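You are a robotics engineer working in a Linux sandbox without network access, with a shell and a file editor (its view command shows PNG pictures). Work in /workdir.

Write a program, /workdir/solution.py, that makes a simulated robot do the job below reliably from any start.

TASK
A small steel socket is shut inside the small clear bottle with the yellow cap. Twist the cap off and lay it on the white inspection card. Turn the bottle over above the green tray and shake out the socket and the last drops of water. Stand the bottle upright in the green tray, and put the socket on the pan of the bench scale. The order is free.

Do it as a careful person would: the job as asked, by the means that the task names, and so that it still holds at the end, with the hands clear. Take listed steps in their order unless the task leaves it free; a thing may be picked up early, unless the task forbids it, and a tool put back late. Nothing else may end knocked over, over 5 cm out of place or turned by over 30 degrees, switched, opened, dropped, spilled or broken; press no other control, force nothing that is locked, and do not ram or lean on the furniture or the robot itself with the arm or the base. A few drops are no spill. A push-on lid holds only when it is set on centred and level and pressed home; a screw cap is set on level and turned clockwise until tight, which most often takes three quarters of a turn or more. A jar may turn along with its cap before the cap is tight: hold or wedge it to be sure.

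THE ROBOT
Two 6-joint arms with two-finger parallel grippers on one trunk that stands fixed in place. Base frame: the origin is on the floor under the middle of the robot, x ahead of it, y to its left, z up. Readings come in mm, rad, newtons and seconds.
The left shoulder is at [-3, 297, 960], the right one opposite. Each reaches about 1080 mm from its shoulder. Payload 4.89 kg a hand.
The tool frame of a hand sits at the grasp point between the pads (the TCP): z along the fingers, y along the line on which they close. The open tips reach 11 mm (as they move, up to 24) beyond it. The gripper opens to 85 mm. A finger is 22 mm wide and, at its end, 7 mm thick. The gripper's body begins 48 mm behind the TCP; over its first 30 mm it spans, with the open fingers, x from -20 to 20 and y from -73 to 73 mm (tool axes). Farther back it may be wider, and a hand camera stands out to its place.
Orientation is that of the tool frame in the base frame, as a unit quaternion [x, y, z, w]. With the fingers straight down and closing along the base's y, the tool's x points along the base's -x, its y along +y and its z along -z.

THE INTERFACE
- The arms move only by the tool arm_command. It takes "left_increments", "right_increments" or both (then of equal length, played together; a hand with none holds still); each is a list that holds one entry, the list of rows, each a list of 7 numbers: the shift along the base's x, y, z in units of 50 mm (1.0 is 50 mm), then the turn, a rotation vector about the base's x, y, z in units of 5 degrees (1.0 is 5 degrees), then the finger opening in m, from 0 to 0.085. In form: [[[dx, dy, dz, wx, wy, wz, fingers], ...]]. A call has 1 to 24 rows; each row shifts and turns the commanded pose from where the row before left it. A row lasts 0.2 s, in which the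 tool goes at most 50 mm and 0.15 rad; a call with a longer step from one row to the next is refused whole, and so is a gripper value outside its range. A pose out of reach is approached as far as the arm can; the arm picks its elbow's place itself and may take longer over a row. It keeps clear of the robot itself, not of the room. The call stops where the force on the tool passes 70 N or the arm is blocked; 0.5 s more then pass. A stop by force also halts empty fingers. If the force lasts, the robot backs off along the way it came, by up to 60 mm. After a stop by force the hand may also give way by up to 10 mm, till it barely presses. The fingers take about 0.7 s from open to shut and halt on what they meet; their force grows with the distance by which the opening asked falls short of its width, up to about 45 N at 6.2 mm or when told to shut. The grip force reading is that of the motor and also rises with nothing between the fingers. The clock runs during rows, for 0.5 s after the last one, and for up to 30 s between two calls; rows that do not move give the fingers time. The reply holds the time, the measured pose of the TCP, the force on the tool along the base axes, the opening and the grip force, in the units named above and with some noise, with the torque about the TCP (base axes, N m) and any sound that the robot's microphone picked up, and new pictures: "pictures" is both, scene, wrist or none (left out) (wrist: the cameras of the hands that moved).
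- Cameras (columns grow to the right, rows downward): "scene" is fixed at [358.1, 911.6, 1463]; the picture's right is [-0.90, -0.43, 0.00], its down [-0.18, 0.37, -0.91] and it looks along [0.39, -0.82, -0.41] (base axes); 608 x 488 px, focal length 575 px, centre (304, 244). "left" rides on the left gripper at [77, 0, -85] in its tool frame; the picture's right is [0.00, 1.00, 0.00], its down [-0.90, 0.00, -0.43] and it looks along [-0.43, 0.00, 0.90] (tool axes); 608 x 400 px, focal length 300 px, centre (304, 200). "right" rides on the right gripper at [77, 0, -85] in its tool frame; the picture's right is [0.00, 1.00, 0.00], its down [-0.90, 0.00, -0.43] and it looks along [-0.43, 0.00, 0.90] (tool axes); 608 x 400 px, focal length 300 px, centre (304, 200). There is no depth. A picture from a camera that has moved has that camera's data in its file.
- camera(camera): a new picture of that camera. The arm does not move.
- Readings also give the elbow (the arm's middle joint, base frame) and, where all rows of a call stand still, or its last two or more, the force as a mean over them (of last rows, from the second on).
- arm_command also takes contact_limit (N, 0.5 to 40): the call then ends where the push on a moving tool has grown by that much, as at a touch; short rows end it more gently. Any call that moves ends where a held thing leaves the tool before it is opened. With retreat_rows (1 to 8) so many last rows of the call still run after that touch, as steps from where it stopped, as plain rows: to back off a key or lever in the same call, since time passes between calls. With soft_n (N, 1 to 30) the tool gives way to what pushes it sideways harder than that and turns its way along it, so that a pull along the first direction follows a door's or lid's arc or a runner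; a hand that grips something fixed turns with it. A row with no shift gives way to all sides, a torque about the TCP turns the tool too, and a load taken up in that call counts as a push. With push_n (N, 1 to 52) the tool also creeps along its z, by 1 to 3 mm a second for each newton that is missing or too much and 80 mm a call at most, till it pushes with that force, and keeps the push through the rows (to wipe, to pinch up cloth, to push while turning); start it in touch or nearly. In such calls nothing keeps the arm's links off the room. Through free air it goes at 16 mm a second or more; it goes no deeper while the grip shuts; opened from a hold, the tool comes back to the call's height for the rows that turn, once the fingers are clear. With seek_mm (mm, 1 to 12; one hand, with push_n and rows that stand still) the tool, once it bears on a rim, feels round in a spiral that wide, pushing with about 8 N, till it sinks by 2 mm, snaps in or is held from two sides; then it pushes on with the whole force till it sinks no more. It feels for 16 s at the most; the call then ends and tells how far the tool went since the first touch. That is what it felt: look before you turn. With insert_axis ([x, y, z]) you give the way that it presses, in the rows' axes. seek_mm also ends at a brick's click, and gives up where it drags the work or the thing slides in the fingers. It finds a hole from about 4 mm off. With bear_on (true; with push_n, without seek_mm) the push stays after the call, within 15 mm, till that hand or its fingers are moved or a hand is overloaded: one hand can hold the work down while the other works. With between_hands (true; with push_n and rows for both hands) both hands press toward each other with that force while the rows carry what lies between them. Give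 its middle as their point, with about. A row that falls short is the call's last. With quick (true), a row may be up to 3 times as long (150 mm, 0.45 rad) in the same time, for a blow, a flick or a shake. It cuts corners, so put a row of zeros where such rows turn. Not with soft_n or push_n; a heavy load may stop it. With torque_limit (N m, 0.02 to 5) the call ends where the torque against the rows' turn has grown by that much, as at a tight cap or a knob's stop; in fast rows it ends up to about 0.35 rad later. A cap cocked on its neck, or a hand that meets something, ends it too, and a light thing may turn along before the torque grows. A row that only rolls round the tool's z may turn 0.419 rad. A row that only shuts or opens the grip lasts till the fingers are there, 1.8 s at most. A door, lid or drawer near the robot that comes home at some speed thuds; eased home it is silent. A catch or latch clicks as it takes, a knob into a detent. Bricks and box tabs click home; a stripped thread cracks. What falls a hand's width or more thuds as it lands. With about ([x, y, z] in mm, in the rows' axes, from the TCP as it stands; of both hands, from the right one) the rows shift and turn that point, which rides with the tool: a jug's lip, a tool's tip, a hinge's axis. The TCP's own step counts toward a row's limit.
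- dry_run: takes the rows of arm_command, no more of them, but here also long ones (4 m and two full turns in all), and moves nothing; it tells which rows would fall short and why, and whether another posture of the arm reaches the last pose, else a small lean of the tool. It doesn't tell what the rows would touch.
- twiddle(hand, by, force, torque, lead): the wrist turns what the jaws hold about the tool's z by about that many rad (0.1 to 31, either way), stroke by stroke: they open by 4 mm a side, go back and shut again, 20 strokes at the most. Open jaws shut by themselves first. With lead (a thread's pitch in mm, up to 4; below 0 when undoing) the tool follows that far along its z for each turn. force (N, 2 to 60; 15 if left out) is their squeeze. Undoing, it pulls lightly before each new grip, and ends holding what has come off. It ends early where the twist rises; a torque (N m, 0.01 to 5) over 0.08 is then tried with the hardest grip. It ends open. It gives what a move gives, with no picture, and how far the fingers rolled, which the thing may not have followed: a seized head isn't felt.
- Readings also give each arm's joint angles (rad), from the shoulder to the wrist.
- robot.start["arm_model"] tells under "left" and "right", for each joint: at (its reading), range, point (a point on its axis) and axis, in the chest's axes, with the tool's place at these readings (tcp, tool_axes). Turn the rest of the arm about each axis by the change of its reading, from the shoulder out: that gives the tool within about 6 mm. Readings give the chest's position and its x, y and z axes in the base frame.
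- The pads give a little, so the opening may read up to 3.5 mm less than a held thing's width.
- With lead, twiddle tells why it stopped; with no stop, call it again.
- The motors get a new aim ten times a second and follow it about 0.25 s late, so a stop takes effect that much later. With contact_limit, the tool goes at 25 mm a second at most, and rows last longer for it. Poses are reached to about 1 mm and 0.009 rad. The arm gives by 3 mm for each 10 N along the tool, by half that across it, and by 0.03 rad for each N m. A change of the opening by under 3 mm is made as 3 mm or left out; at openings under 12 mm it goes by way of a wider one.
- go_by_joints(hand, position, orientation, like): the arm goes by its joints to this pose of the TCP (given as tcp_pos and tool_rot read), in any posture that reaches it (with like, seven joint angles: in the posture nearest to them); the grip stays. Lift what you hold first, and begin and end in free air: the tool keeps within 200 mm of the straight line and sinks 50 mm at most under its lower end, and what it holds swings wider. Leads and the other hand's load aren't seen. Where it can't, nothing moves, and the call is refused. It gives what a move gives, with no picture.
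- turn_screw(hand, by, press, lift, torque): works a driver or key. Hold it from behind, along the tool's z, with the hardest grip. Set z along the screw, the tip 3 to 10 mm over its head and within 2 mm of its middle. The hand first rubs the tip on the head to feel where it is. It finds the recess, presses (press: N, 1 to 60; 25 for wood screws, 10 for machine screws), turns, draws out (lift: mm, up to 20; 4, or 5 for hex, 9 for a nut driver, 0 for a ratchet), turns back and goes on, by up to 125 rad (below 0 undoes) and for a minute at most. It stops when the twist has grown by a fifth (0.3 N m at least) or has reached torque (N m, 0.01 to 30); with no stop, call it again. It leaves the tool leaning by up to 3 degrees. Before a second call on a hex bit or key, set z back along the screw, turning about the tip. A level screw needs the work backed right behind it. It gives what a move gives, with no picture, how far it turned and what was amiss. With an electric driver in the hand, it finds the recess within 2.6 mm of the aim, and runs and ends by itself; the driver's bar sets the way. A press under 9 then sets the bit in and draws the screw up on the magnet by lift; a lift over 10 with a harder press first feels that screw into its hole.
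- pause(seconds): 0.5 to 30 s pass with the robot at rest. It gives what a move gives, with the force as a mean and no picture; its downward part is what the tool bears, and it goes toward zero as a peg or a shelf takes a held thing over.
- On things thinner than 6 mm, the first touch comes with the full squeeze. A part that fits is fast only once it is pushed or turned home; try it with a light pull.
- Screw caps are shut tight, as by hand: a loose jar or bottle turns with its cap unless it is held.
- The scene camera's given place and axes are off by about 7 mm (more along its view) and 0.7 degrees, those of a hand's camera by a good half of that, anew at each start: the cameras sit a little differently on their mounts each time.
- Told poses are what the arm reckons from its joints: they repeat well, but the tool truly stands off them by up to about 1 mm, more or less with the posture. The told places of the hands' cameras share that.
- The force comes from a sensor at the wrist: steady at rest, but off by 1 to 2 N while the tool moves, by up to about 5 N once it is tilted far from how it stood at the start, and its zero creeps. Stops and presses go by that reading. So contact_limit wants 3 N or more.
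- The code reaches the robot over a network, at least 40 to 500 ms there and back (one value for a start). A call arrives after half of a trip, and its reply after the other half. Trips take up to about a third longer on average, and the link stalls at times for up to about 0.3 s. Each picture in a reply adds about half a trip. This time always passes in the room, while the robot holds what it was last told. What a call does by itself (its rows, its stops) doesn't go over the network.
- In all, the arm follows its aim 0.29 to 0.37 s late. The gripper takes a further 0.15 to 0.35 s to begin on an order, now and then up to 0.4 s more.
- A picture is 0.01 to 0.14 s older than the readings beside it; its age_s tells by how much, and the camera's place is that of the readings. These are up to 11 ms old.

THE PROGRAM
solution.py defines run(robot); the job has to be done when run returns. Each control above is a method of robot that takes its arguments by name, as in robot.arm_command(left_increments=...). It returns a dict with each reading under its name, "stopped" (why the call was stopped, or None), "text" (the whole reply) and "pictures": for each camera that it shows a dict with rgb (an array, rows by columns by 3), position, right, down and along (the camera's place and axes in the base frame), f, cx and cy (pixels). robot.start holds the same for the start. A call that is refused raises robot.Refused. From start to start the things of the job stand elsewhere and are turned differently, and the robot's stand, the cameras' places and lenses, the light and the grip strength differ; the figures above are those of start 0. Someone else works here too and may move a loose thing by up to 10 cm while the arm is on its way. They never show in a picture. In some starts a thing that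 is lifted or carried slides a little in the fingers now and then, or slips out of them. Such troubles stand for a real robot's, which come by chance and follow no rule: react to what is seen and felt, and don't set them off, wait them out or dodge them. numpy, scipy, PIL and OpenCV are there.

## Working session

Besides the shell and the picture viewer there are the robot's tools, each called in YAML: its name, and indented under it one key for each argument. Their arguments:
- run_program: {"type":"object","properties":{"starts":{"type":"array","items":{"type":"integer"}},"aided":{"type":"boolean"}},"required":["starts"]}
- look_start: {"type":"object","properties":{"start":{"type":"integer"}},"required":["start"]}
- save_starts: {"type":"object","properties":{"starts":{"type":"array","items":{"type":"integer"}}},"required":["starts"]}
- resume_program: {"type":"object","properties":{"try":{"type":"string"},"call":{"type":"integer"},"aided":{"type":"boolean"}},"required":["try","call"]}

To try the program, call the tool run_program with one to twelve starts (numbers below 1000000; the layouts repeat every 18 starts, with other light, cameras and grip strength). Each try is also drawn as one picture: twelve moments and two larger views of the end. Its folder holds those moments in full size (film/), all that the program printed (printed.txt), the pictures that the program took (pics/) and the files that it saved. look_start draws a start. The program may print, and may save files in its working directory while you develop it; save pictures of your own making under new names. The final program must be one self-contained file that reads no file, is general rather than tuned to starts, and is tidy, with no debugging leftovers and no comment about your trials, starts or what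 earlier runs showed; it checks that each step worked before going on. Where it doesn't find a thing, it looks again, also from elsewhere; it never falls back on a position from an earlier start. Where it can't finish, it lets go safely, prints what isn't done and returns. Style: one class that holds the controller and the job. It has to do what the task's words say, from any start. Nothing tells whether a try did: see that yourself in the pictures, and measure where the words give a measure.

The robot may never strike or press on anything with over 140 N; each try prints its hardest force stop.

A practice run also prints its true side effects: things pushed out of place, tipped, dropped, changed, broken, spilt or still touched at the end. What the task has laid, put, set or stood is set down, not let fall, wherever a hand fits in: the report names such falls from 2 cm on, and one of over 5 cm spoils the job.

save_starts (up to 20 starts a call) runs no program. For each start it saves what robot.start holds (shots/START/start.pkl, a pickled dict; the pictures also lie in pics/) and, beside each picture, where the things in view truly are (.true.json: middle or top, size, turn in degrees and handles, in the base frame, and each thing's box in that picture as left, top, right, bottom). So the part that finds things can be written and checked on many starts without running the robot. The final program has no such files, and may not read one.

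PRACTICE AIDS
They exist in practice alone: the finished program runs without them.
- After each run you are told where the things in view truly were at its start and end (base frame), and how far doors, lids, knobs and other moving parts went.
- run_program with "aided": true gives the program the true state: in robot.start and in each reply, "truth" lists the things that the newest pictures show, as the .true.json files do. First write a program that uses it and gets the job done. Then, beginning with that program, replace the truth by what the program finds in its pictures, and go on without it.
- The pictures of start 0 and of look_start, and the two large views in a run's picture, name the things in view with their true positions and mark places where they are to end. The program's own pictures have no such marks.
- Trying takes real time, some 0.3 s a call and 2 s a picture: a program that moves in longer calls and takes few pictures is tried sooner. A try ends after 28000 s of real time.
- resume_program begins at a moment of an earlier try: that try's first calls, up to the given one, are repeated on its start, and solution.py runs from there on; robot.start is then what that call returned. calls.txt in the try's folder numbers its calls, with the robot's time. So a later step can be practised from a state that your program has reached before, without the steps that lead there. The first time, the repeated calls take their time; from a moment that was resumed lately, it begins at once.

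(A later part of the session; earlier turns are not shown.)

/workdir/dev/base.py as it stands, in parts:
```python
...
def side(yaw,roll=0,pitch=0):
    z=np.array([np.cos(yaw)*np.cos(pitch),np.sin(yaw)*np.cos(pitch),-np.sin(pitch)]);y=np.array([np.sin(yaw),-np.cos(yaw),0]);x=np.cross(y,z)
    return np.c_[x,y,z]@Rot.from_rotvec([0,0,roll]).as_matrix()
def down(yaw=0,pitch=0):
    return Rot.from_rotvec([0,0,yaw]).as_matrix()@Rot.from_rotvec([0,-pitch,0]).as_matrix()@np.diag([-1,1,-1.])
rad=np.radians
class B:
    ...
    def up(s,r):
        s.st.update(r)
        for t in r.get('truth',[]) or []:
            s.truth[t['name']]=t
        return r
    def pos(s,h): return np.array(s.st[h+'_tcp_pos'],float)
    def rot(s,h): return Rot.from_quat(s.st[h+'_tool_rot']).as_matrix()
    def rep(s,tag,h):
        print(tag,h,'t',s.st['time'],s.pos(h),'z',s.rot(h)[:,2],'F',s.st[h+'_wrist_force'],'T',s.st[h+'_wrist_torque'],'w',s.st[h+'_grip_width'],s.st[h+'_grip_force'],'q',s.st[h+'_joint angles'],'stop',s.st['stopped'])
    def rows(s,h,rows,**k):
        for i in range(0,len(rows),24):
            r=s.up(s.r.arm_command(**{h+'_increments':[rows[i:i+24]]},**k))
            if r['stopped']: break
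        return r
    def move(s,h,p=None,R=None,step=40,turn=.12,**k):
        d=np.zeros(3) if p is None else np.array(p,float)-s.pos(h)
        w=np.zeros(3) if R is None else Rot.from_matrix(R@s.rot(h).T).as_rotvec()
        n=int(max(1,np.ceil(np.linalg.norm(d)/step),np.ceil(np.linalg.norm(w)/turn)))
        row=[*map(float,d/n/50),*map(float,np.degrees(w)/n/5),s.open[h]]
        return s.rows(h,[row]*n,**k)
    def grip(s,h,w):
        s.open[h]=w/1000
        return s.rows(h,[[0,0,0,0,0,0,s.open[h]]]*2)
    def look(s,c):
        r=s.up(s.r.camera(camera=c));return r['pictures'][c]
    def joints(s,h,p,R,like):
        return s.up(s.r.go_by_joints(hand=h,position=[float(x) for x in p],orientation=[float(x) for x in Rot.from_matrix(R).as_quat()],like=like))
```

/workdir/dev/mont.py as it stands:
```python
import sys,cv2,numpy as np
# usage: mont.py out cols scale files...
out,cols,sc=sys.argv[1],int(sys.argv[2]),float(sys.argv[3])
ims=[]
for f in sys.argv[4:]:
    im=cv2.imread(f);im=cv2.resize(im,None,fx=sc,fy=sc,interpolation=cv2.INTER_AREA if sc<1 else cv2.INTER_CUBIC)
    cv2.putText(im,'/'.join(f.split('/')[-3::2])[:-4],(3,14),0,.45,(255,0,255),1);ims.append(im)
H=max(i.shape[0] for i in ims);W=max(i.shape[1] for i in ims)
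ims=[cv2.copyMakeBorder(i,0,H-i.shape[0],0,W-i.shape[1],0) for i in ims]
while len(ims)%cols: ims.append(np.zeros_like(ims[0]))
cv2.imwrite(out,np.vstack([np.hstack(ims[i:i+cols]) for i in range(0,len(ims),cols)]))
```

View /tmp/m.png

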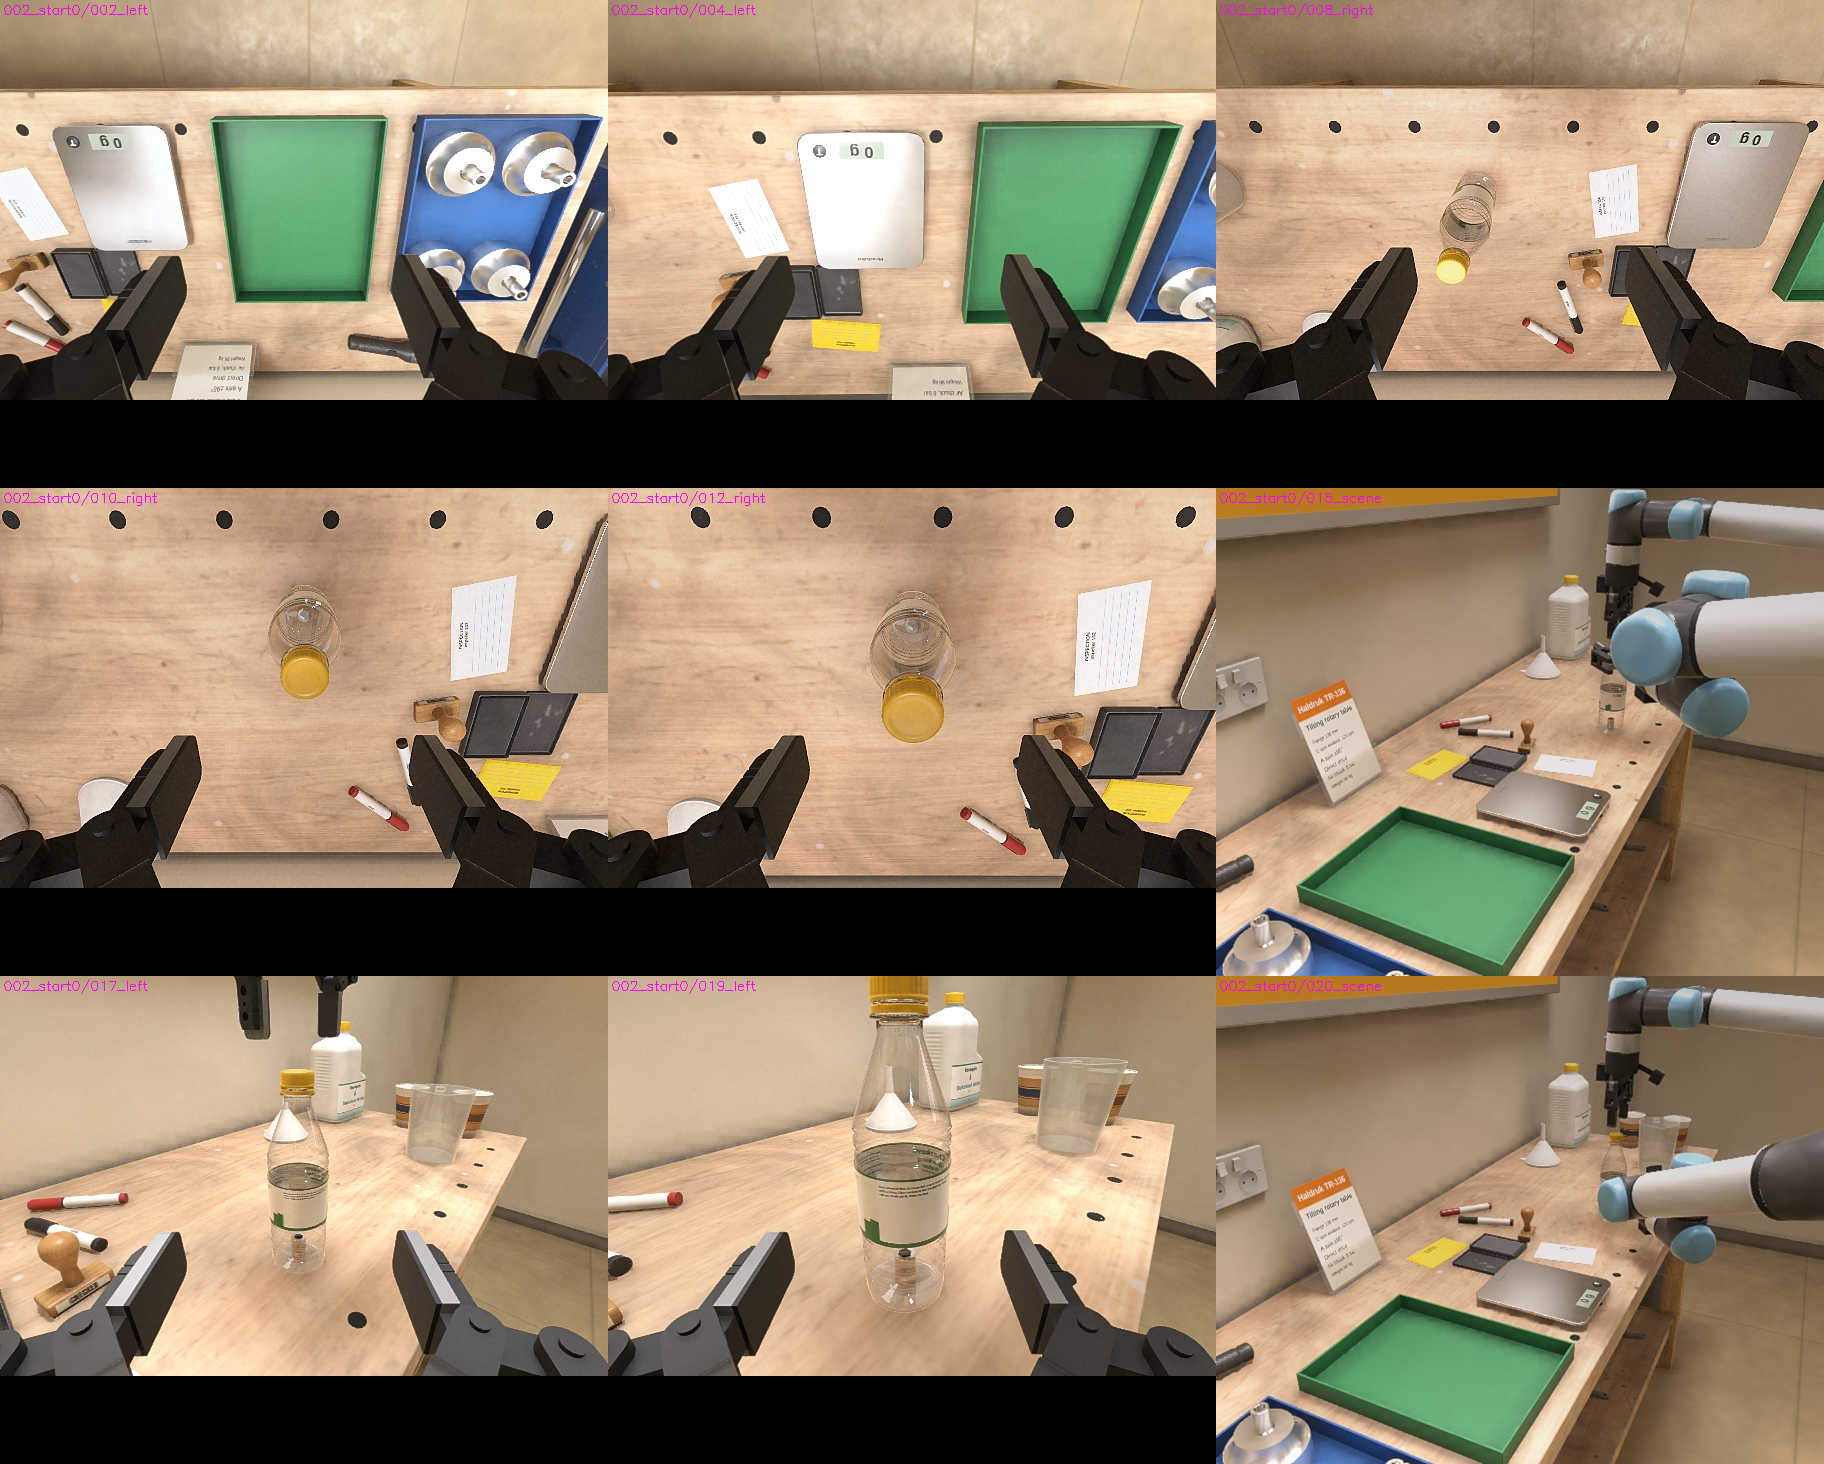

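```bash
cd /workdir; cat > dev/rect.py <<'E'
import cv2,json,numpy as np
def load(f):
    c=json.load(open(f.replace('.png','.json')));c={k:(np.array(v) if isinstance(v,list) else v) for k,v in c.items()}
    c['rgb']=cv2.imread(f)[:,:,::-1].copy();return c
def proj(c,P):
    d=np.asarray(P,float)-c['position'];z=d@c['along']
    return np.stack([c['cx']+c['f']*(d@c['right'])/z,c['cy']+c['f']*(d@c['down'])/z],-1)
def plane(c,o,u,v,W,H,s):
    x,y=np.meshgrid(np.arange(W)/s,np.arange(H)/s)
    P=np.array(o)+x[...,None]*np.array(u)+y[...,None]*np.array(v)
    m=(proj(c,P)-.5).astype(np.float32)
    return cv2.remap(c['rgb'],m[...,0],m[...,1],cv2.INTER_CUBIC)
E
python3 - <<'E'
import sys;sys.path.insert(0,'dev')
from rect import *
out=[]
for f in ['019_left','022_left']:
    c=load(f'runs/002_start0/pics/{f}.png')
    r=c['right'].copy();r[2]=0;r/=np.linalg.norm(r)
    im=plane(c,np.array([720,-370,1110.])-60*r,r,[0,0,-1],480,1000,4)
    for z in range(870,1111,10):
        cv2.line(im,(0,(1110-z)*4),(40,(1110-z)*4),(255,0,0),1);cv2.putText(im,str(z),(42,(1110-z)*4+4),0,.4,(255,0,0))
    for x in (-32,-16,0,16,32): cv2.line(im,(240+4*x,0),(240+4*x,30),(0,0,255),1)
    out.append(im)
cv2.imwrite('/tmp/m.png',np.hstack(out)[:,:,::-1])
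E
```

```text
(no output)
```

View /tmp/m.png

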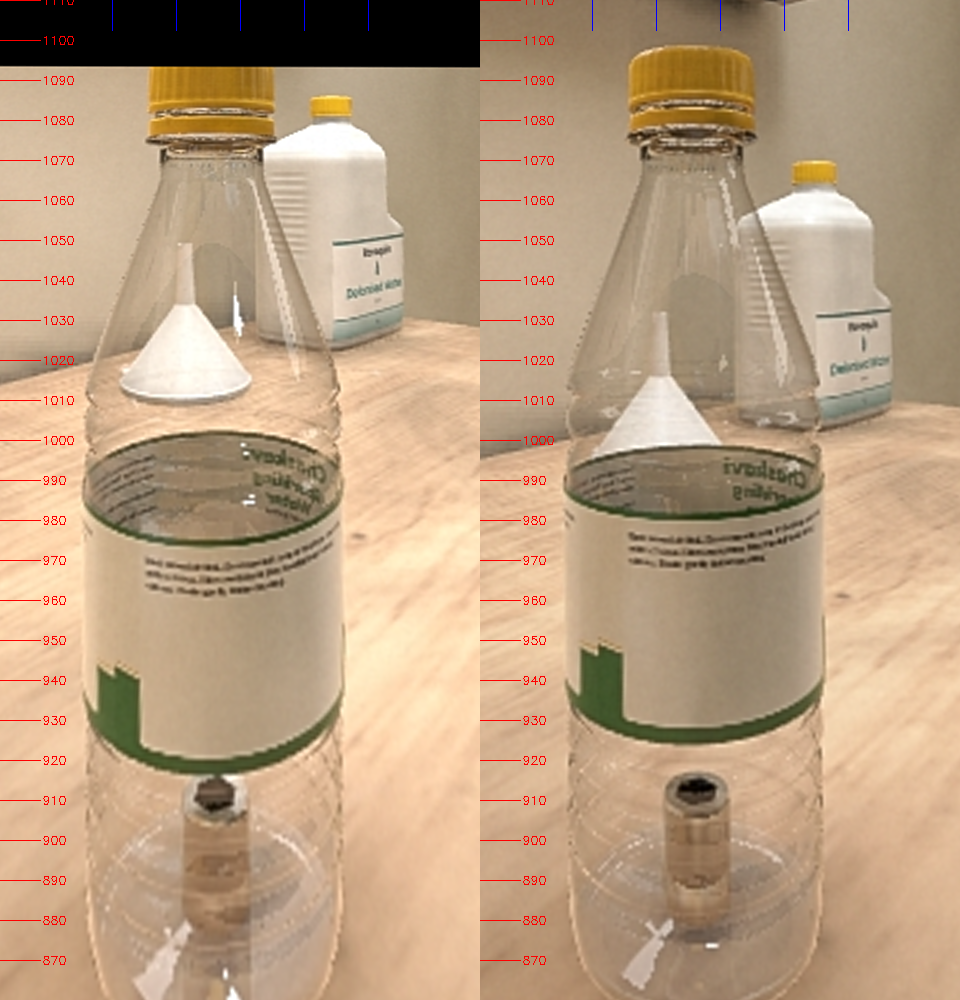

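```bash
cd /workdir; cat > dev/e2.py <<'E'
def run(robot):
    b=B(robot)
    bx=np.array(b.truth['water bottle']['centre'])
    b.move('right',[bx[0],bx[1],1180],down());b.look('right')
    bx=np.array(b.truth['water bottle']['centre']);print(bx)
    b.grip('right',0)
    b.move('right',[bx[0],bx[1],1130],down());b.look('right')
    b.move('right',[bx[0],bx[1],1110],step=1,contact_limit=3);b.rep('touch','right')
    b.move('right',[bx[0],bx[1],1130],down())
    b.grip('right',55)
    r=b.joints('left',[600,0,1200],side(rad(-50)),[.5,.3,0,1.5,.3,-1.3,0])
    R=side(rad(-50));p=np.array([bx[0],bx[1],985])
    b.move('left',p-R[:,2]*200+[0,0,60],R)
    b.move('left',p-R[:,2]*100,R)
    b.move('left',p-R[:,2]*5,R,step=20);b.rep('a','left');b.look('left')
    b.grip('left',0);b.rep('grip','left');b.look('left');b.look('right')
    print(b.truth['water bottle'],b.truth.get('lid'))
    b.move('right',[bx[0],bx[1],1108],down(),step=10);b.rep('a','right');b.look('right')
    b.grip('right',0);b.rep('grip','right');b.rep('grip','left');b.look('right');b.look('left')
    for i in range(3):
        r=b.up(robot.twiddle(hand='right',by=-6,force=40,torque=2,lead=-3));print(r['text']);print([k for k in r])
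        b.look('right');b.look('left');print(b.truth['water bottle'],b.truth.get('lid'))
        if r['right_grip_width']<33: break
E
cat dev/base.py dev/e2.py > solution.py
```

```text
(no output)
```

run_program:
  starts: [0]
  aided: true

```text
start 0: the program ran to its end; ended at 51 s after 24 calls; force stops 0; side effects: bottle is still touched; bottle/cap is still touched; picture: runs/003_start0/film.png
truly, at the start (base frame, mm): water bottle middle [720.0, -370.0, 986.0], turned 0.0 degrees; card top [748.0, -140.0, 882.0], turned -83.0 degrees; green finished parts tray middle [770.0, 320.0, 896.0], turned 0.0 degrees; green finished parts tray inside top [770.0, 320.0, 884.0], turned 0.0 degrees; 10 mm socket middle [720.0, -370.0, 898.0], turned 0.0 degrees; bench scale pan top [738.0, 40.0, 898.0], turned -90.0 degrees
truly, at the end (base frame, mm): water bottle middle [721.0, -371.0, 987.0], turned 0.0 degrees; card top [748.0, -140.0, 882.0], turned -83.0 degrees; green finished parts tray middle [770.0, 320.0, 896.0], turned 0.0 degrees; green finished parts tray inside top [770.0, 320.0, 884.0], turned 0.0 degrees; 10 mm socket middle [721.0, -371.0, 899.0], turned 0.0 degrees; bench scale pan top [738.0, 40.0, 898.0], turned -90.0 degrees; lid middle [721.0, -371.0, 1099.0], turned -41.0 degrees; rubber stamp middle [860.0, -180.0, 919.0], turned -80.0 degrees; inspection card middle [748.0, -140.0, 881.0], turned -169.0 degrees; marker pen middle [980.0, -200.0, 889.0], turned 20.0 degrees; ink pad middle [888.0, -55.0, 888.0], turned 0.0 degrees; bench scale tare button middle [634.0, -15.0, 899.0], slid to -0.0 (shut 0.0, open 2.0); marker pen middle [1060.0, -240.0, 889.0], turned 50.0 degrees; bench scale middle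 [720.0, 40.0, 889.0], turned -90.0 degrees; measuring jug middle [720.0, -820.0, 952.0], turned -70.0 degrees
truly, parts that move: bench scale tare button slides from 0 (shut) to 2 (open) mm: -0 at the start, -0 to -0 on the way, -0 at the end; right workbench drawer slides from 0 (shut) to 385 (open) mm: 0 at the start, 0 to 0 on the way, 0 at the end
, -1.4, 0.005] stop None
grip left t 23.4 [ 717.  -366.3  984.5] z [ 0.64 -0.77  0.  ] F [-1.3, -3.2, -0.1] T [0.02, -0.13, 0.32] w 59.1 44.7 q [0.703, 1.124, 0.0, 0.602, 0.159, -1.4, 0.003] stop None
{'name': 'water bottle', 'centre': [721.0, -371.0, 987.0], 'size': [64.0, 64.0, 213.0], 'yaw': 0.0, 'tilt': 0, 'foot_top_z': [880.0, 1093.0]} {'name': 'lid', 'centre': [721.0, -371.0, 1090.0], 'size': [32.0, 32.0, 13.0], 'yaw': 0.0, 'tilt': 0, 'foot_top_z': [1083.0, 1097.0]}
a right t 24.9 [ 719.9 -370.1 1108.7] z [ 0.  0. -1.] F [0.0, 0.2, 0.1] T [-0.01, 0.02, 0.01] w 55.2 0.0 q [-0.129, 0.374, 0.0, 1.211, 1.588, 1.569, -0.129] stop None
grip right t 26.7 [ 720.1 -370.4 1108.9] z [ 0.  0. -1.] F [-0.3, -0.4, 0.2] T [-0.04, 0.02, -0.01] w 31.3 44.5 q [-0.131, 0.375, 0.0, 1.208, 1.585, 1.567, -0.131] stop None
grip left t 26.7 [ 717.1 -366.1  984.6] z [ 0.64 -0.77  0.  ] F [-0.4, -2.6, -0.1] T [-0.02, -0.12, 0.29] w 58.9 44.2 q [0.703, 1.122, 0.0, 0.602, 0.159, -1.4, 0.003] stop None
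time: 51.2
left_tcp_pos: [716.9, -366.6, 985.6]
left_tool_rot: [0.64, -0.298, 0.642, 0.299]
left_wrist_force: [-0.7, -3.6, 0.1]
left_wrist_torque: [0.08, -0.13, 0.3]
left_grip_width: 58.9
left_grip_force: 44.5
left_joint angles: [0.703, 1.124, 0.0, 0.599, 0.155, -1.401, 0.0]
left_elbow: [348.1, 166.9, 1143.7]
right_tcp_pos: [721.0, -370.7, 1117.3]
right_tool_rot: [0.939, -0.343, -0.003, 0.001]
right_wrist_force: [0.4, -0.3, -0.7]
right_wrist_torque: [0.05, 0.08, -0.02]
right_grip_width: 31.3
right_grip_force: 44.3
right_joint angles: [-0.129, 0.382, 0.0, 1.175, 1.552, 1.571, -2.571]
right_elbow: [217.9, -432.8, 1354.0]
chest position: [-0.0, -0.2, 960.0]
chest axes: [[1.0, 0.0, 0.0], [0.0, 1.0, 0.0], [0.0, 0.0, 1.0]]
fingers rolled: -5.585
strokes: 3
stopped: it has come off its thread and is still held
['stopped', 'text', 'time', 'left_tcp_pos', 'left_tool_rot', 'left_wrist_force', 'left_wrist_torque', 'left_grip_width', 'left_grip_force', 'left_joint angles', 'left_elbow', 'right_tcp_pos', 'right_tool_rot', 'right_wrist_force', 'right_wrist_torque', 'right_grip_width', 'right_grip_force', 'right_joint angles', 'right_elbow', 'chest position', 'chest axes', 'fingers rolled', 'strokes', 'truth', 'pictures']
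{'name': 'water bottle', 'centre': [721.0, -371.0, 987.0], 'size': [64.0, 64.0, 213.0], 'yaw': 0.0, 'tilt': 0, 'foot_top_z': [881.0, 1094.0]} {'name': 'lid', 'centre': [721.0, -371.0, 1099.0], 'size': [32.0, 32.0, 13.0], 'yaw': -41.0, 'tilt': 0, 'foot_top_z': [1092.0, 1105.0]}
```

```bash
cd /workdir; head -8 runs/003_start0/printed.txt | cut -c1-260; cat runs/003_start0/calls.txt | tail -8;python3 dev/mont.py /tmp/m.png 3 .8 $(ls runs/003_start0/pics/*.png | grep -v 000_ | tail -9)
```

```text
[ 720. -370.  986.]
touch right t 9.3 [ 720.4 -369.4 1120.2] z [ 0.  0. -1.] F [0.2, 0.2, 0.6] T [-0.04, 0.05, 0.01] w 0.0 35.4 q [-0.127, 0.375, 0.0, 1.18, 1.559, 1.569, -0.127] stop stopped in row 12 (right hand): the force on the tool changed by as much as was asked; the comma
a left t 21.1 [ 717.  -366.5  984.4] z [ 0.64 -0.77  0.  ] F [-1.2, -3.4, 0.1] T [0.05, -0.11, 0.34] w 85.1 0.1 q [0.703, 1.124, 0.0, 0.599, 0.155, -1.4, 0.005] stop None
grip left t 23.4 [ 717.  -366.3  984.5] z [ 0.64 -0.77  0.  ] F [-1.3, -3.2, -0.1] T [0.02, -0.13, 0.32] w 59.1 44.7 q [0.703, 1.124, 0.0, 0.602, 0.159, -1.4, 0.003] stop None
{'name': 'water bottle', 'centre': [721.0, -371.0, 987.0], 'size': [64.0, 64.0, 213.0], 'yaw': 0.0, 'tilt': 0, 'foot_top_z': [880.0, 1093.0]} {'name': 'lid', 'centre': [721.0, -371.0, 1090.0], 'size': [32.0, 32.0, 13.0], 'yaw': 0.0, 'tilt': 0, 'foot_top_z': [1
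a right t 24.9 [ 719.9 -370.1 1108.7] z [ 0.  0. -1.] F [0.0, 0.2, 0.1] T [-0.01, 0.02, 0.01] w 55.2 0.0 q [-0.129, 0.374, 0.0, 1.211, 1.588, 1.569, -0.129] stop None
grip right t 26.7 [ 720.1 -370.4 1108.9] z [ 0.  0. -1.] F [-0.3, -0.4, 0.2] T [-0.04, 0.02, -0.01] w 31.3 44.5 q [-0.131, 0.375, 0.0, 1.208, 1.585, 1.567, -0.131] stop None
grip left t 26.7 [ 717.1 -366.1  984.6] z [ 0.64 -0.77  0.  ] F [-0.4, -2.6, -0.1] T [-0.02, -0.12, 0.29] w 58.9 44.2 q [0.703, 1.122, 0.0, 0.602, 0.159, -1.4, 0.003] stop None
17 24.9 s arm_command
18 25.0 s camera
19 26.7 s arm_command
20 26.7 s camera
21 26.8 s camera
22 51.2 s twiddle
23 51.3 s camera
24 51.4 s camera
```

View /tmp/m.png

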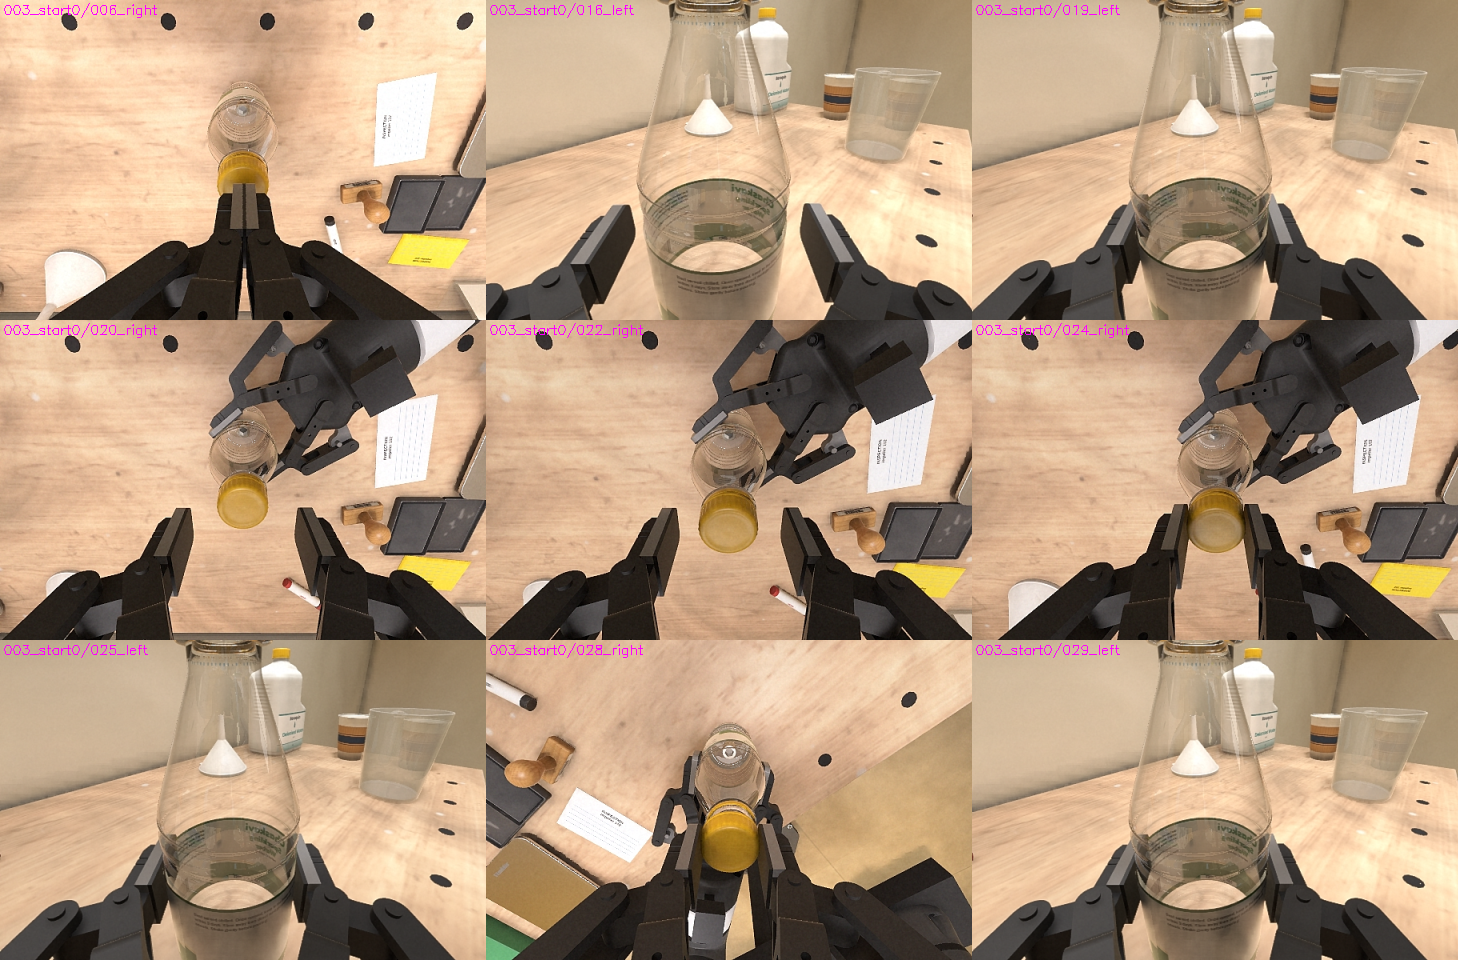

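```bash
cd /workdir; cat >> dev/base.py <<'E'
    def path(s,h,poses,**k):
        p,R=s.pos(h),s.rot(h);rows=[]
        for p1,R1 in poses:
            rows.append([*map(float,(p1-p)/50),*map(float,np.degrees(Rot.from_matrix(R1@R.T).as_rotvec())/5),s.open[h]]);p,R=p1,R1
        return s.rows(h,rows,**k)
    def T(s,n): 
        t=s.truth[n];return np.array(t.get('centre',t.get('top')),float)
E
cat > dev/e3.py <<'E'
def run(robot):
    b=B(robot);b.open={'left':0,'right':0}
    b.look('scene')
    b.move('right',b.pos('right')+[0,0,40],step=10);b.look('right');b.rep('up','right')
    b.move('right',b.pos('right')+[0,-30,30],down())
    b.move('left',b.pos('left')+[0,0,25],step=10);b.rep('lift','left')
    tray=b.T('green finished parts tray inside')
    b.move('left',[680,-100,1020],side(rad(-35)),step=25)
    b.move('left',[tray[0]-5,tray[1],1020],side(0),step=25);b.rep('tray','left');b.look('left')
    card=b.T('card')
    b.move('right',[card[0],card[1],1150]);b.move('right',[card[0],card[1],1000]);b.look('right')
    b.move('right',[card[0],card[1],920]);b.look('right')
    b.move('right',[card[0],card[1],895],step=1,contact_limit=3);b.rep('touch','right');b.look('right')
    b.grip('right',50);b.move('right',b.pos('right')+[0,0,80],step=20);b.look('right');print(b.truth['lid'])
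    b.move('right',[560,-300,1200])
    def pose(a):
        R=side(0,-rad(a));h=np.interp(a,[0,60,90,120,135,150,180],[136,130,118,118,122,132,146])
        m=R@[108,0,5]
        p=tray+[0,10,0]-m;p[2]=tray[2]+h
        return p,R
    b.path('left',[pose(a) for a in range(5,91,5)]);b.look('left');print(b.truth['10 mm socket'])
    for a0 in range(90,170,10):
        b.path('left',[pose(a) for a in np.arange(a0+2.5,a0+10.1,2.5)]);b.look('left');b.rep(a0+10,'left');print(b.truth['10 mm socket'],b.st['text'].split('chest axes')[1][50:])
    b.look('scene')
    b.rows('left',[[0,0,d,0,0,0,0] for d in [1,-1]*4],quick=True);b.rep('shake','left');b.look('left');print(b.truth['10 mm socket'])
    b.path('left',[pose(a) for a in range(165,-1,-5)]);b.look('left');b.look('scene')
E
cat dev/base.py dev/e3.py > solution.py
```

```text
(no output)
```

resume_program:
  try: "003_start0"
  call: 24
  aided: true

```text
start 0: the program crashed; ended at 87 s after 23 calls; force stops 0; side effects: bottle tipped; bottle is still touched; picture: runs/004_start0/film.png
truly, at the start (base frame, mm): water bottle middle [720.0, -370.0, 986.0], turned 0.0 degrees; card top [748.0, -140.0, 882.0], turned -83.0 degrees; green finished parts tray middle [770.0, 320.0, 896.0], turned 0.0 degrees; green finished parts tray inside top [770.0, 320.0, 884.0], turned 0.0 degrees; 10 mm socket middle [720.0, -370.0, 898.0], turned 0.0 degrees; bench scale pan top [738.0, 40.0, 898.0], turned -90.0 degrees
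truly, at the end (base frame, mm): water bottle middle [770.0, 226.0, 1001.0], turned -11.0 degrees; card top [748.0, -140.0, 882.0], turned -83.0 degrees; green finished parts tray middle [770.0, 320.0, 896.0], turned 0.0 degrees; green finished parts tray inside top [770.0, 320.0, 884.0], turned 0.0 degrees; bench scale pan top [738.0, 40.0, 898.0], turned -90.0 degrees; bench scale middle [720.0, 40.0, 889.0], turned -90.0 degrees; bench scale tare button middle [634.0, -15.0, 899.0], slid to -0.0 (shut 0.0, open 2.0); ink pad middle [888.0, -55.0, 888.0], turned 0.0 degrees; inspection card middle [1000.0, -20.0, 881.0], turned -97.0 degrees; turned blank middle [670.0, 560.0, 926.0], turned 0.0 degrees; turned blank middle [870.0, 560.0, 926.0], turned 0.0 degrees; data sheet stand middle [1120.0, 140.0, 971.0], turned -90.0 degrees; data sheet middle [1120.0, 140.0, 985.0], its own corners [[1084.0, 213.0, 888.0], [1085.0, 67.0, 888.0], [1156.0, 67.0, 1081.0], [1156.0, 213.0, 1081.0]], 38% lying open; lid middle [747.0, -140.0, 889.0], turned 180.0 degrees; inspection card middle [748.0, -140.0, 881.0], turned -169.0 degrees; blue blank tray middle [770.0, 620.0, 896.0], turned 0.0 degrees
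truly, parts that move: bench scale tare button slides from 0 (shut) to 2 (open) mm: -0 at the start, -0 to -0 on the way, -0 at the end; right workbench drawer slides from 0 (shut) to 385 (open) mm: 0 at the start, 0 to 0 on the way, 0 at the end
up right t 53.0 [ 720.5 -370.6 1157. ] z [-0.01  0.   -1.  ] F [0.7, -0.3, -1.1] T [0.05, 0.12, 0.0] w 31.3 44.9 q [-0.129, 0.389, 0.0, 1.065, 1.447, 1.571, -2.571] stop None
lift left t 59.2 [ 716.9 -366.5 1009.9] z [ 0.64 -0.77  0.  ] F [-0.7, -3.5, -0.9] T [-0.01, -0.16, 0.28] w 58.9 44.2 q [0.703, 1.11, 0.0, 0.56, 0.105, -1.401, 0.0] stop None
tray left t 66.3 [ 765.9  321.  1019.9] z [1. 0. 0.] F [-0.5, -4.1, -1.1] T [0.01, -0.26, 0.51] w 58.9 44.4 q [-0.077, 0.347, 0.0, 1.881, 0.658, -1.494, -0.002] stop None
touch right t 75.2 [ 748.  -140.3  907.2] z [ 0. -0. -1.] F [-0.2, -0.5, 0.9] T [0.08, 0.0, 0.01] w 31.3 44.4 q [0.206, 0.674, 0.0, 1.269, 1.943, 1.574, 0.202] stop stopped in row 16 (right hand): the force on the tool changed by as much as was asked; the commanded pose now lies on the row's line, as far along as the tool got
{'name': 'lid', 'centre': [747.0, -140.0, 889.0], 'size': [32.0, 32.0, 13.0], 'yaw': 180.0, 'tilt': 0, 'foot_top_z': [882.0, 895.0]}
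{'name': '10 mm socket', 'centre': [773.0, 136.0, 990.0], 'size': [18.0, 18.0, 28.0], 'yaw': -40.0, 'tilt': 129, 'foot_top_z': [972.0, 1008.0]}
100 left t 86.6 [ 764.1  223.7 1001.6] z [ 1.  0. -0.] F [0.0, -4.3, -1.7] T [0.05, -0.35, 0.54] w 58.9 44.3 q [0.133, 0.431, 0.0, 1.813, 0.672, -1.705, 1.744] stop None
Traceback (most recent call last):
  File "solution.py", line 71, in run
    b.path('left',[pose(a) for a in np.arange(a0+2.5,a0+10.1,2.5)]);b.look('left');b.rep(a0+10,'left');print(b.truth['10 mm socket'],b.st['text'].split('chest axes')[1][50:])
                                                                                                                                     ~~~~~~~~~~~~~~~~~~~~~~~~~~~~~~~~^^^
IndexError: list index out of range
```

```bash
cd /workdir; tail -5 runs/004_start0/calls.txt; cat > dev/e4.py <<'E'
def run(robot):
    b=B(robot);b.open={'left':0,'right':.05}
    b.look('scene')
    tray=b.T('green finished parts tray inside')
    def pose(a):
        R=side(0,-rad(a));h=np.interp(a,[0,60,90,120,135,150,180],[136,130,118,118,122,132,146])
        m=R@[108,0,5]
        p=tray+[0,10,0]-m;p[2]=tray[2]+h
        return p,R
    for a0 in range(100,170,10):
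        r=b.path('left',[pose(a) for a in np.arange(a0+2.5,a0+10.1,2.5)]);b.look('left');b.rep(a0+10,'left');print(b.truth.get('10 mm socket'),r['text'].split('chest axes')[1][50:])
    b.look('scene')
    r=b.rows('left',[[0,0,d,0,0,0,0] for d in [1,-1]*4],quick=True);b.rep('shake','left');b.look('left');print(b.truth['10 mm socket'],r['text'].split('chest axes')[1][50:])
    b.path('left',[pose(a) for a in range(165,-1,-5)]);b.look('left');b.look('scene')
E
cat dev/base.py dev/e4.py > solution.py
```

```text
43 80.7 s arm_command
44 85.0 s arm_command
45 85.1 s camera
46 86.6 s arm_command
47 86.6 s camera
```

resume_program:
  try: "004_start0"
  call: 47
  aided: true

```text
start 0: the program ran to its end; ended at 108 s after 22 calls; force stops 0; side effects: bottle is still touched; picture: runs/005_start0/film.png
truly, at the start (base frame, mm): water bottle middle [720.0, -370.0, 986.0], turned 0.0 degrees; card top [748.0, -140.0, 882.0], turned -83.0 degrees; green finished parts tray middle [770.0, 320.0, 896.0], turned 0.0 degrees; green finished parts tray inside top [770.0, 320.0, 884.0], turned 0.0 degrees; 10 mm socket middle [720.0, -370.0, 898.0], turned 0.0 degrees; bench scale pan top [738.0, 40.0, 898.0], turned -90.0 degrees
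truly, at the end (base frame, mm): water bottle middle [770.0, 330.0, 1022.0], turned 50.0 degrees; card top [748.0, -140.0, 882.0], turned -83.0 degrees; green finished parts tray middle [770.0, 320.0, 896.0], turned 0.0 degrees; green finished parts tray inside top [770.0, 320.0, 884.0], turned 0.0 degrees; 10 mm socket middle [810.0, 364.0, 892.0], turned -74.0 degrees; bench scale pan top [738.0, 40.0, 898.0], turned -90.0 degrees; turned blank middle [670.0, 560.0, 926.0], turned 0.0 degrees; turned blank middle [870.0, 560.0, 926.0], turned 0.0 degrees; blue blank tray middle [770.0, 620.0, 896.0], turned 0.0 degrees; bench scale middle [720.0, 40.0, 889.0], turned -90.0 degrees; torch middle [1080.0, 500.0, 902.0], turned 80.0 degrees; bench scale tare button middle [634.0, -15.0, 899.0], slid to -0.0 (shut 0.0, open 2.0); lid middle [747.0, -140.0, 889.0], turned 180.0 degrees; inspection card middle [748.0, -140.0, 881.0], turned -169.0 degrees; data sheet middle [1120.0, 140.0, 985.0], its own corners [[1084.0, 213.0, 888.0], [1085.0, 67.0, 888.0], [1156.0, 67.0, 1081.0], [1156.0, 213.0, 1081.0]], 38% lying open; data sheet stand middle [1120.0, 140.0, 971.0], turned -90.0 degrees
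truly, parts that move: bench scale tare button slides from 0 (shut) to 2 (open) mm: -0 at the start, -0 to -0 on the way, -0 at the end
[1. 0. 0.] F [0.5, -4.2, -1.8] T [0.03, -0.36, 0.52] w 58.9 44.3 q [0.124, 0.429, 0.0, 1.815, 0.675, -1.696, 1.923] stop None
{'name': '10 mm socket', 'centre': [773.0, 143.0, 1021.0], 'size': [18.0, 18.0, 28.0], 'yaw': -52.0, 'tilt': 148, 'foot_top_z': [1003.0, 1038.0]} 0]]
120 left t 89.8 [ 764.9  236.6 1001.9] z [ 1. -0. -0.] F [-0.1, -4.1, -1.8] T [0.01, -0.36, 0.51] w 58.9 44.1 q [0.103, 0.421, 0.0, 1.827, 0.675, -1.669, 2.094] stop None
{'name': '10 mm socket', 'centre': [771.0, 293.0, 963.0], 'size': [18.0, 18.0, 28.0], 'yaw': 12.0, 'tilt': 79, 'foot_top_z': [948.0, 978.0]} 001, 1.0]]
130 left t 91.3 [ 764.9  247.1 1005.1] z [ 1. -0. -0.] F [-0.2, -4.7, -1.4] T [-0.02, -0.32, 0.6] w 58.9 44.1 q [0.082, 0.408, 0.0, 1.836, 0.672, -1.649, 2.269] stop None
{'name': '10 mm socket', 'centre': [771.0, 296.0, 957.0], 'size': [18.0, 18.0, 28.0], 'yaw': 26.0, 'tilt': 69, 'foot_top_z': [941.0, 974.0]} 0]]
140 left t 92.8 [ 764.9  261.1 1009.4] z [1. 0. 0.] F [0.2, -4.4, -2.0] T [-0.01, -0.39, 0.54] w 58.9 44.7 q [0.056, 0.396, 0.0, 1.847, 0.675, -1.632, 2.44] stop None
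{'name': '10 mm socket', 'centre': [771.0, 306.0, 951.0], 'size': [18.0, 18.0, 28.0], 'yaw': 42.0, 'tilt': 58, 'foot_top_z': [933.0, 969.0]} 0]]
150 left t 94.3 [ 764.7  275.4 1016.1] z [ 1. -0. -0.] F [-0.1, -4.4, -2.0] T [0.03, -0.38, 0.54] w 58.9 44.7 q [0.021, 0.374, 0.0, 1.852, 0.651, -1.59, 2.621] stop None
{'name': '10 mm socket', 'centre': [771.0, 309.0, 951.0], 'size': [18.0, 18.0, 28.0], 'yaw': 49.0, 'tilt': 48, 'foot_top_z': [932.0, 969.0]} 0]]
160 left t 95.9 [ 765.5  292.9 1020.3] z [1. 0. 0.] F [-0.1, -4.4, -1.5] T [0.01, -0.36, 0.57] w 58.9 44.6 q [-0.016, 0.36, 0.0, 1.864, 0.658, -1.553, 2.791] stop None
{'name': '10 mm socket', 'centre': [810.0, 364.0, 892.0], 'size': [18.0, 18.0, 28.0], 'yaw': -74.0, 'tilt': 90, 'foot_top_z': [879.0, 904.0]} 0]]
170 left t 97.4 [ 764.7  311.7 1026. ] z [ 1. -0. -0.] F [0.0, -4.3, -1.5] T [0.01, -0.35, 0.54] w 58.9 44.7 q [-0.056, 0.34, 0.0, 1.871, 0.637, -1.513, 2.971] stop None
{'name': '10 mm socket', 'centre': [810.0, 364.0, 892.0], 'size': [18.0, 18.0, 28.0], 'yaw': -74.0, 'tilt': 90, 'foot_top_z': [879.0, 904.0]} 0]]
shake left t 100.0 [ 765.5  311.2 1025.8] z [ 1.  0. -0.] F [-0.4, -4.1, -1.2] T [0.01, -0.29, 0.52] w 58.9 44.0 q [-0.056, 0.342, 0.0, 1.869, 0.641, -1.515, 2.971] stop None
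{'name': '10 mm socket', 'centre': [810.0, 364.0, 892.0], 'size': [18.0, 18.0, 28.0], 'yaw': -74.0, 'tilt': 90, 'foot_top_z': [879.0, 904.0]} 0.0, 1.0]]
```

```bash
cd /workdir; python3 dev/mont.py /tmp/m.png 4 .75 $(ls runs/005_start0/pics/*.png | grep -v 000_ | tail -12)
```

```text
(no output)
```

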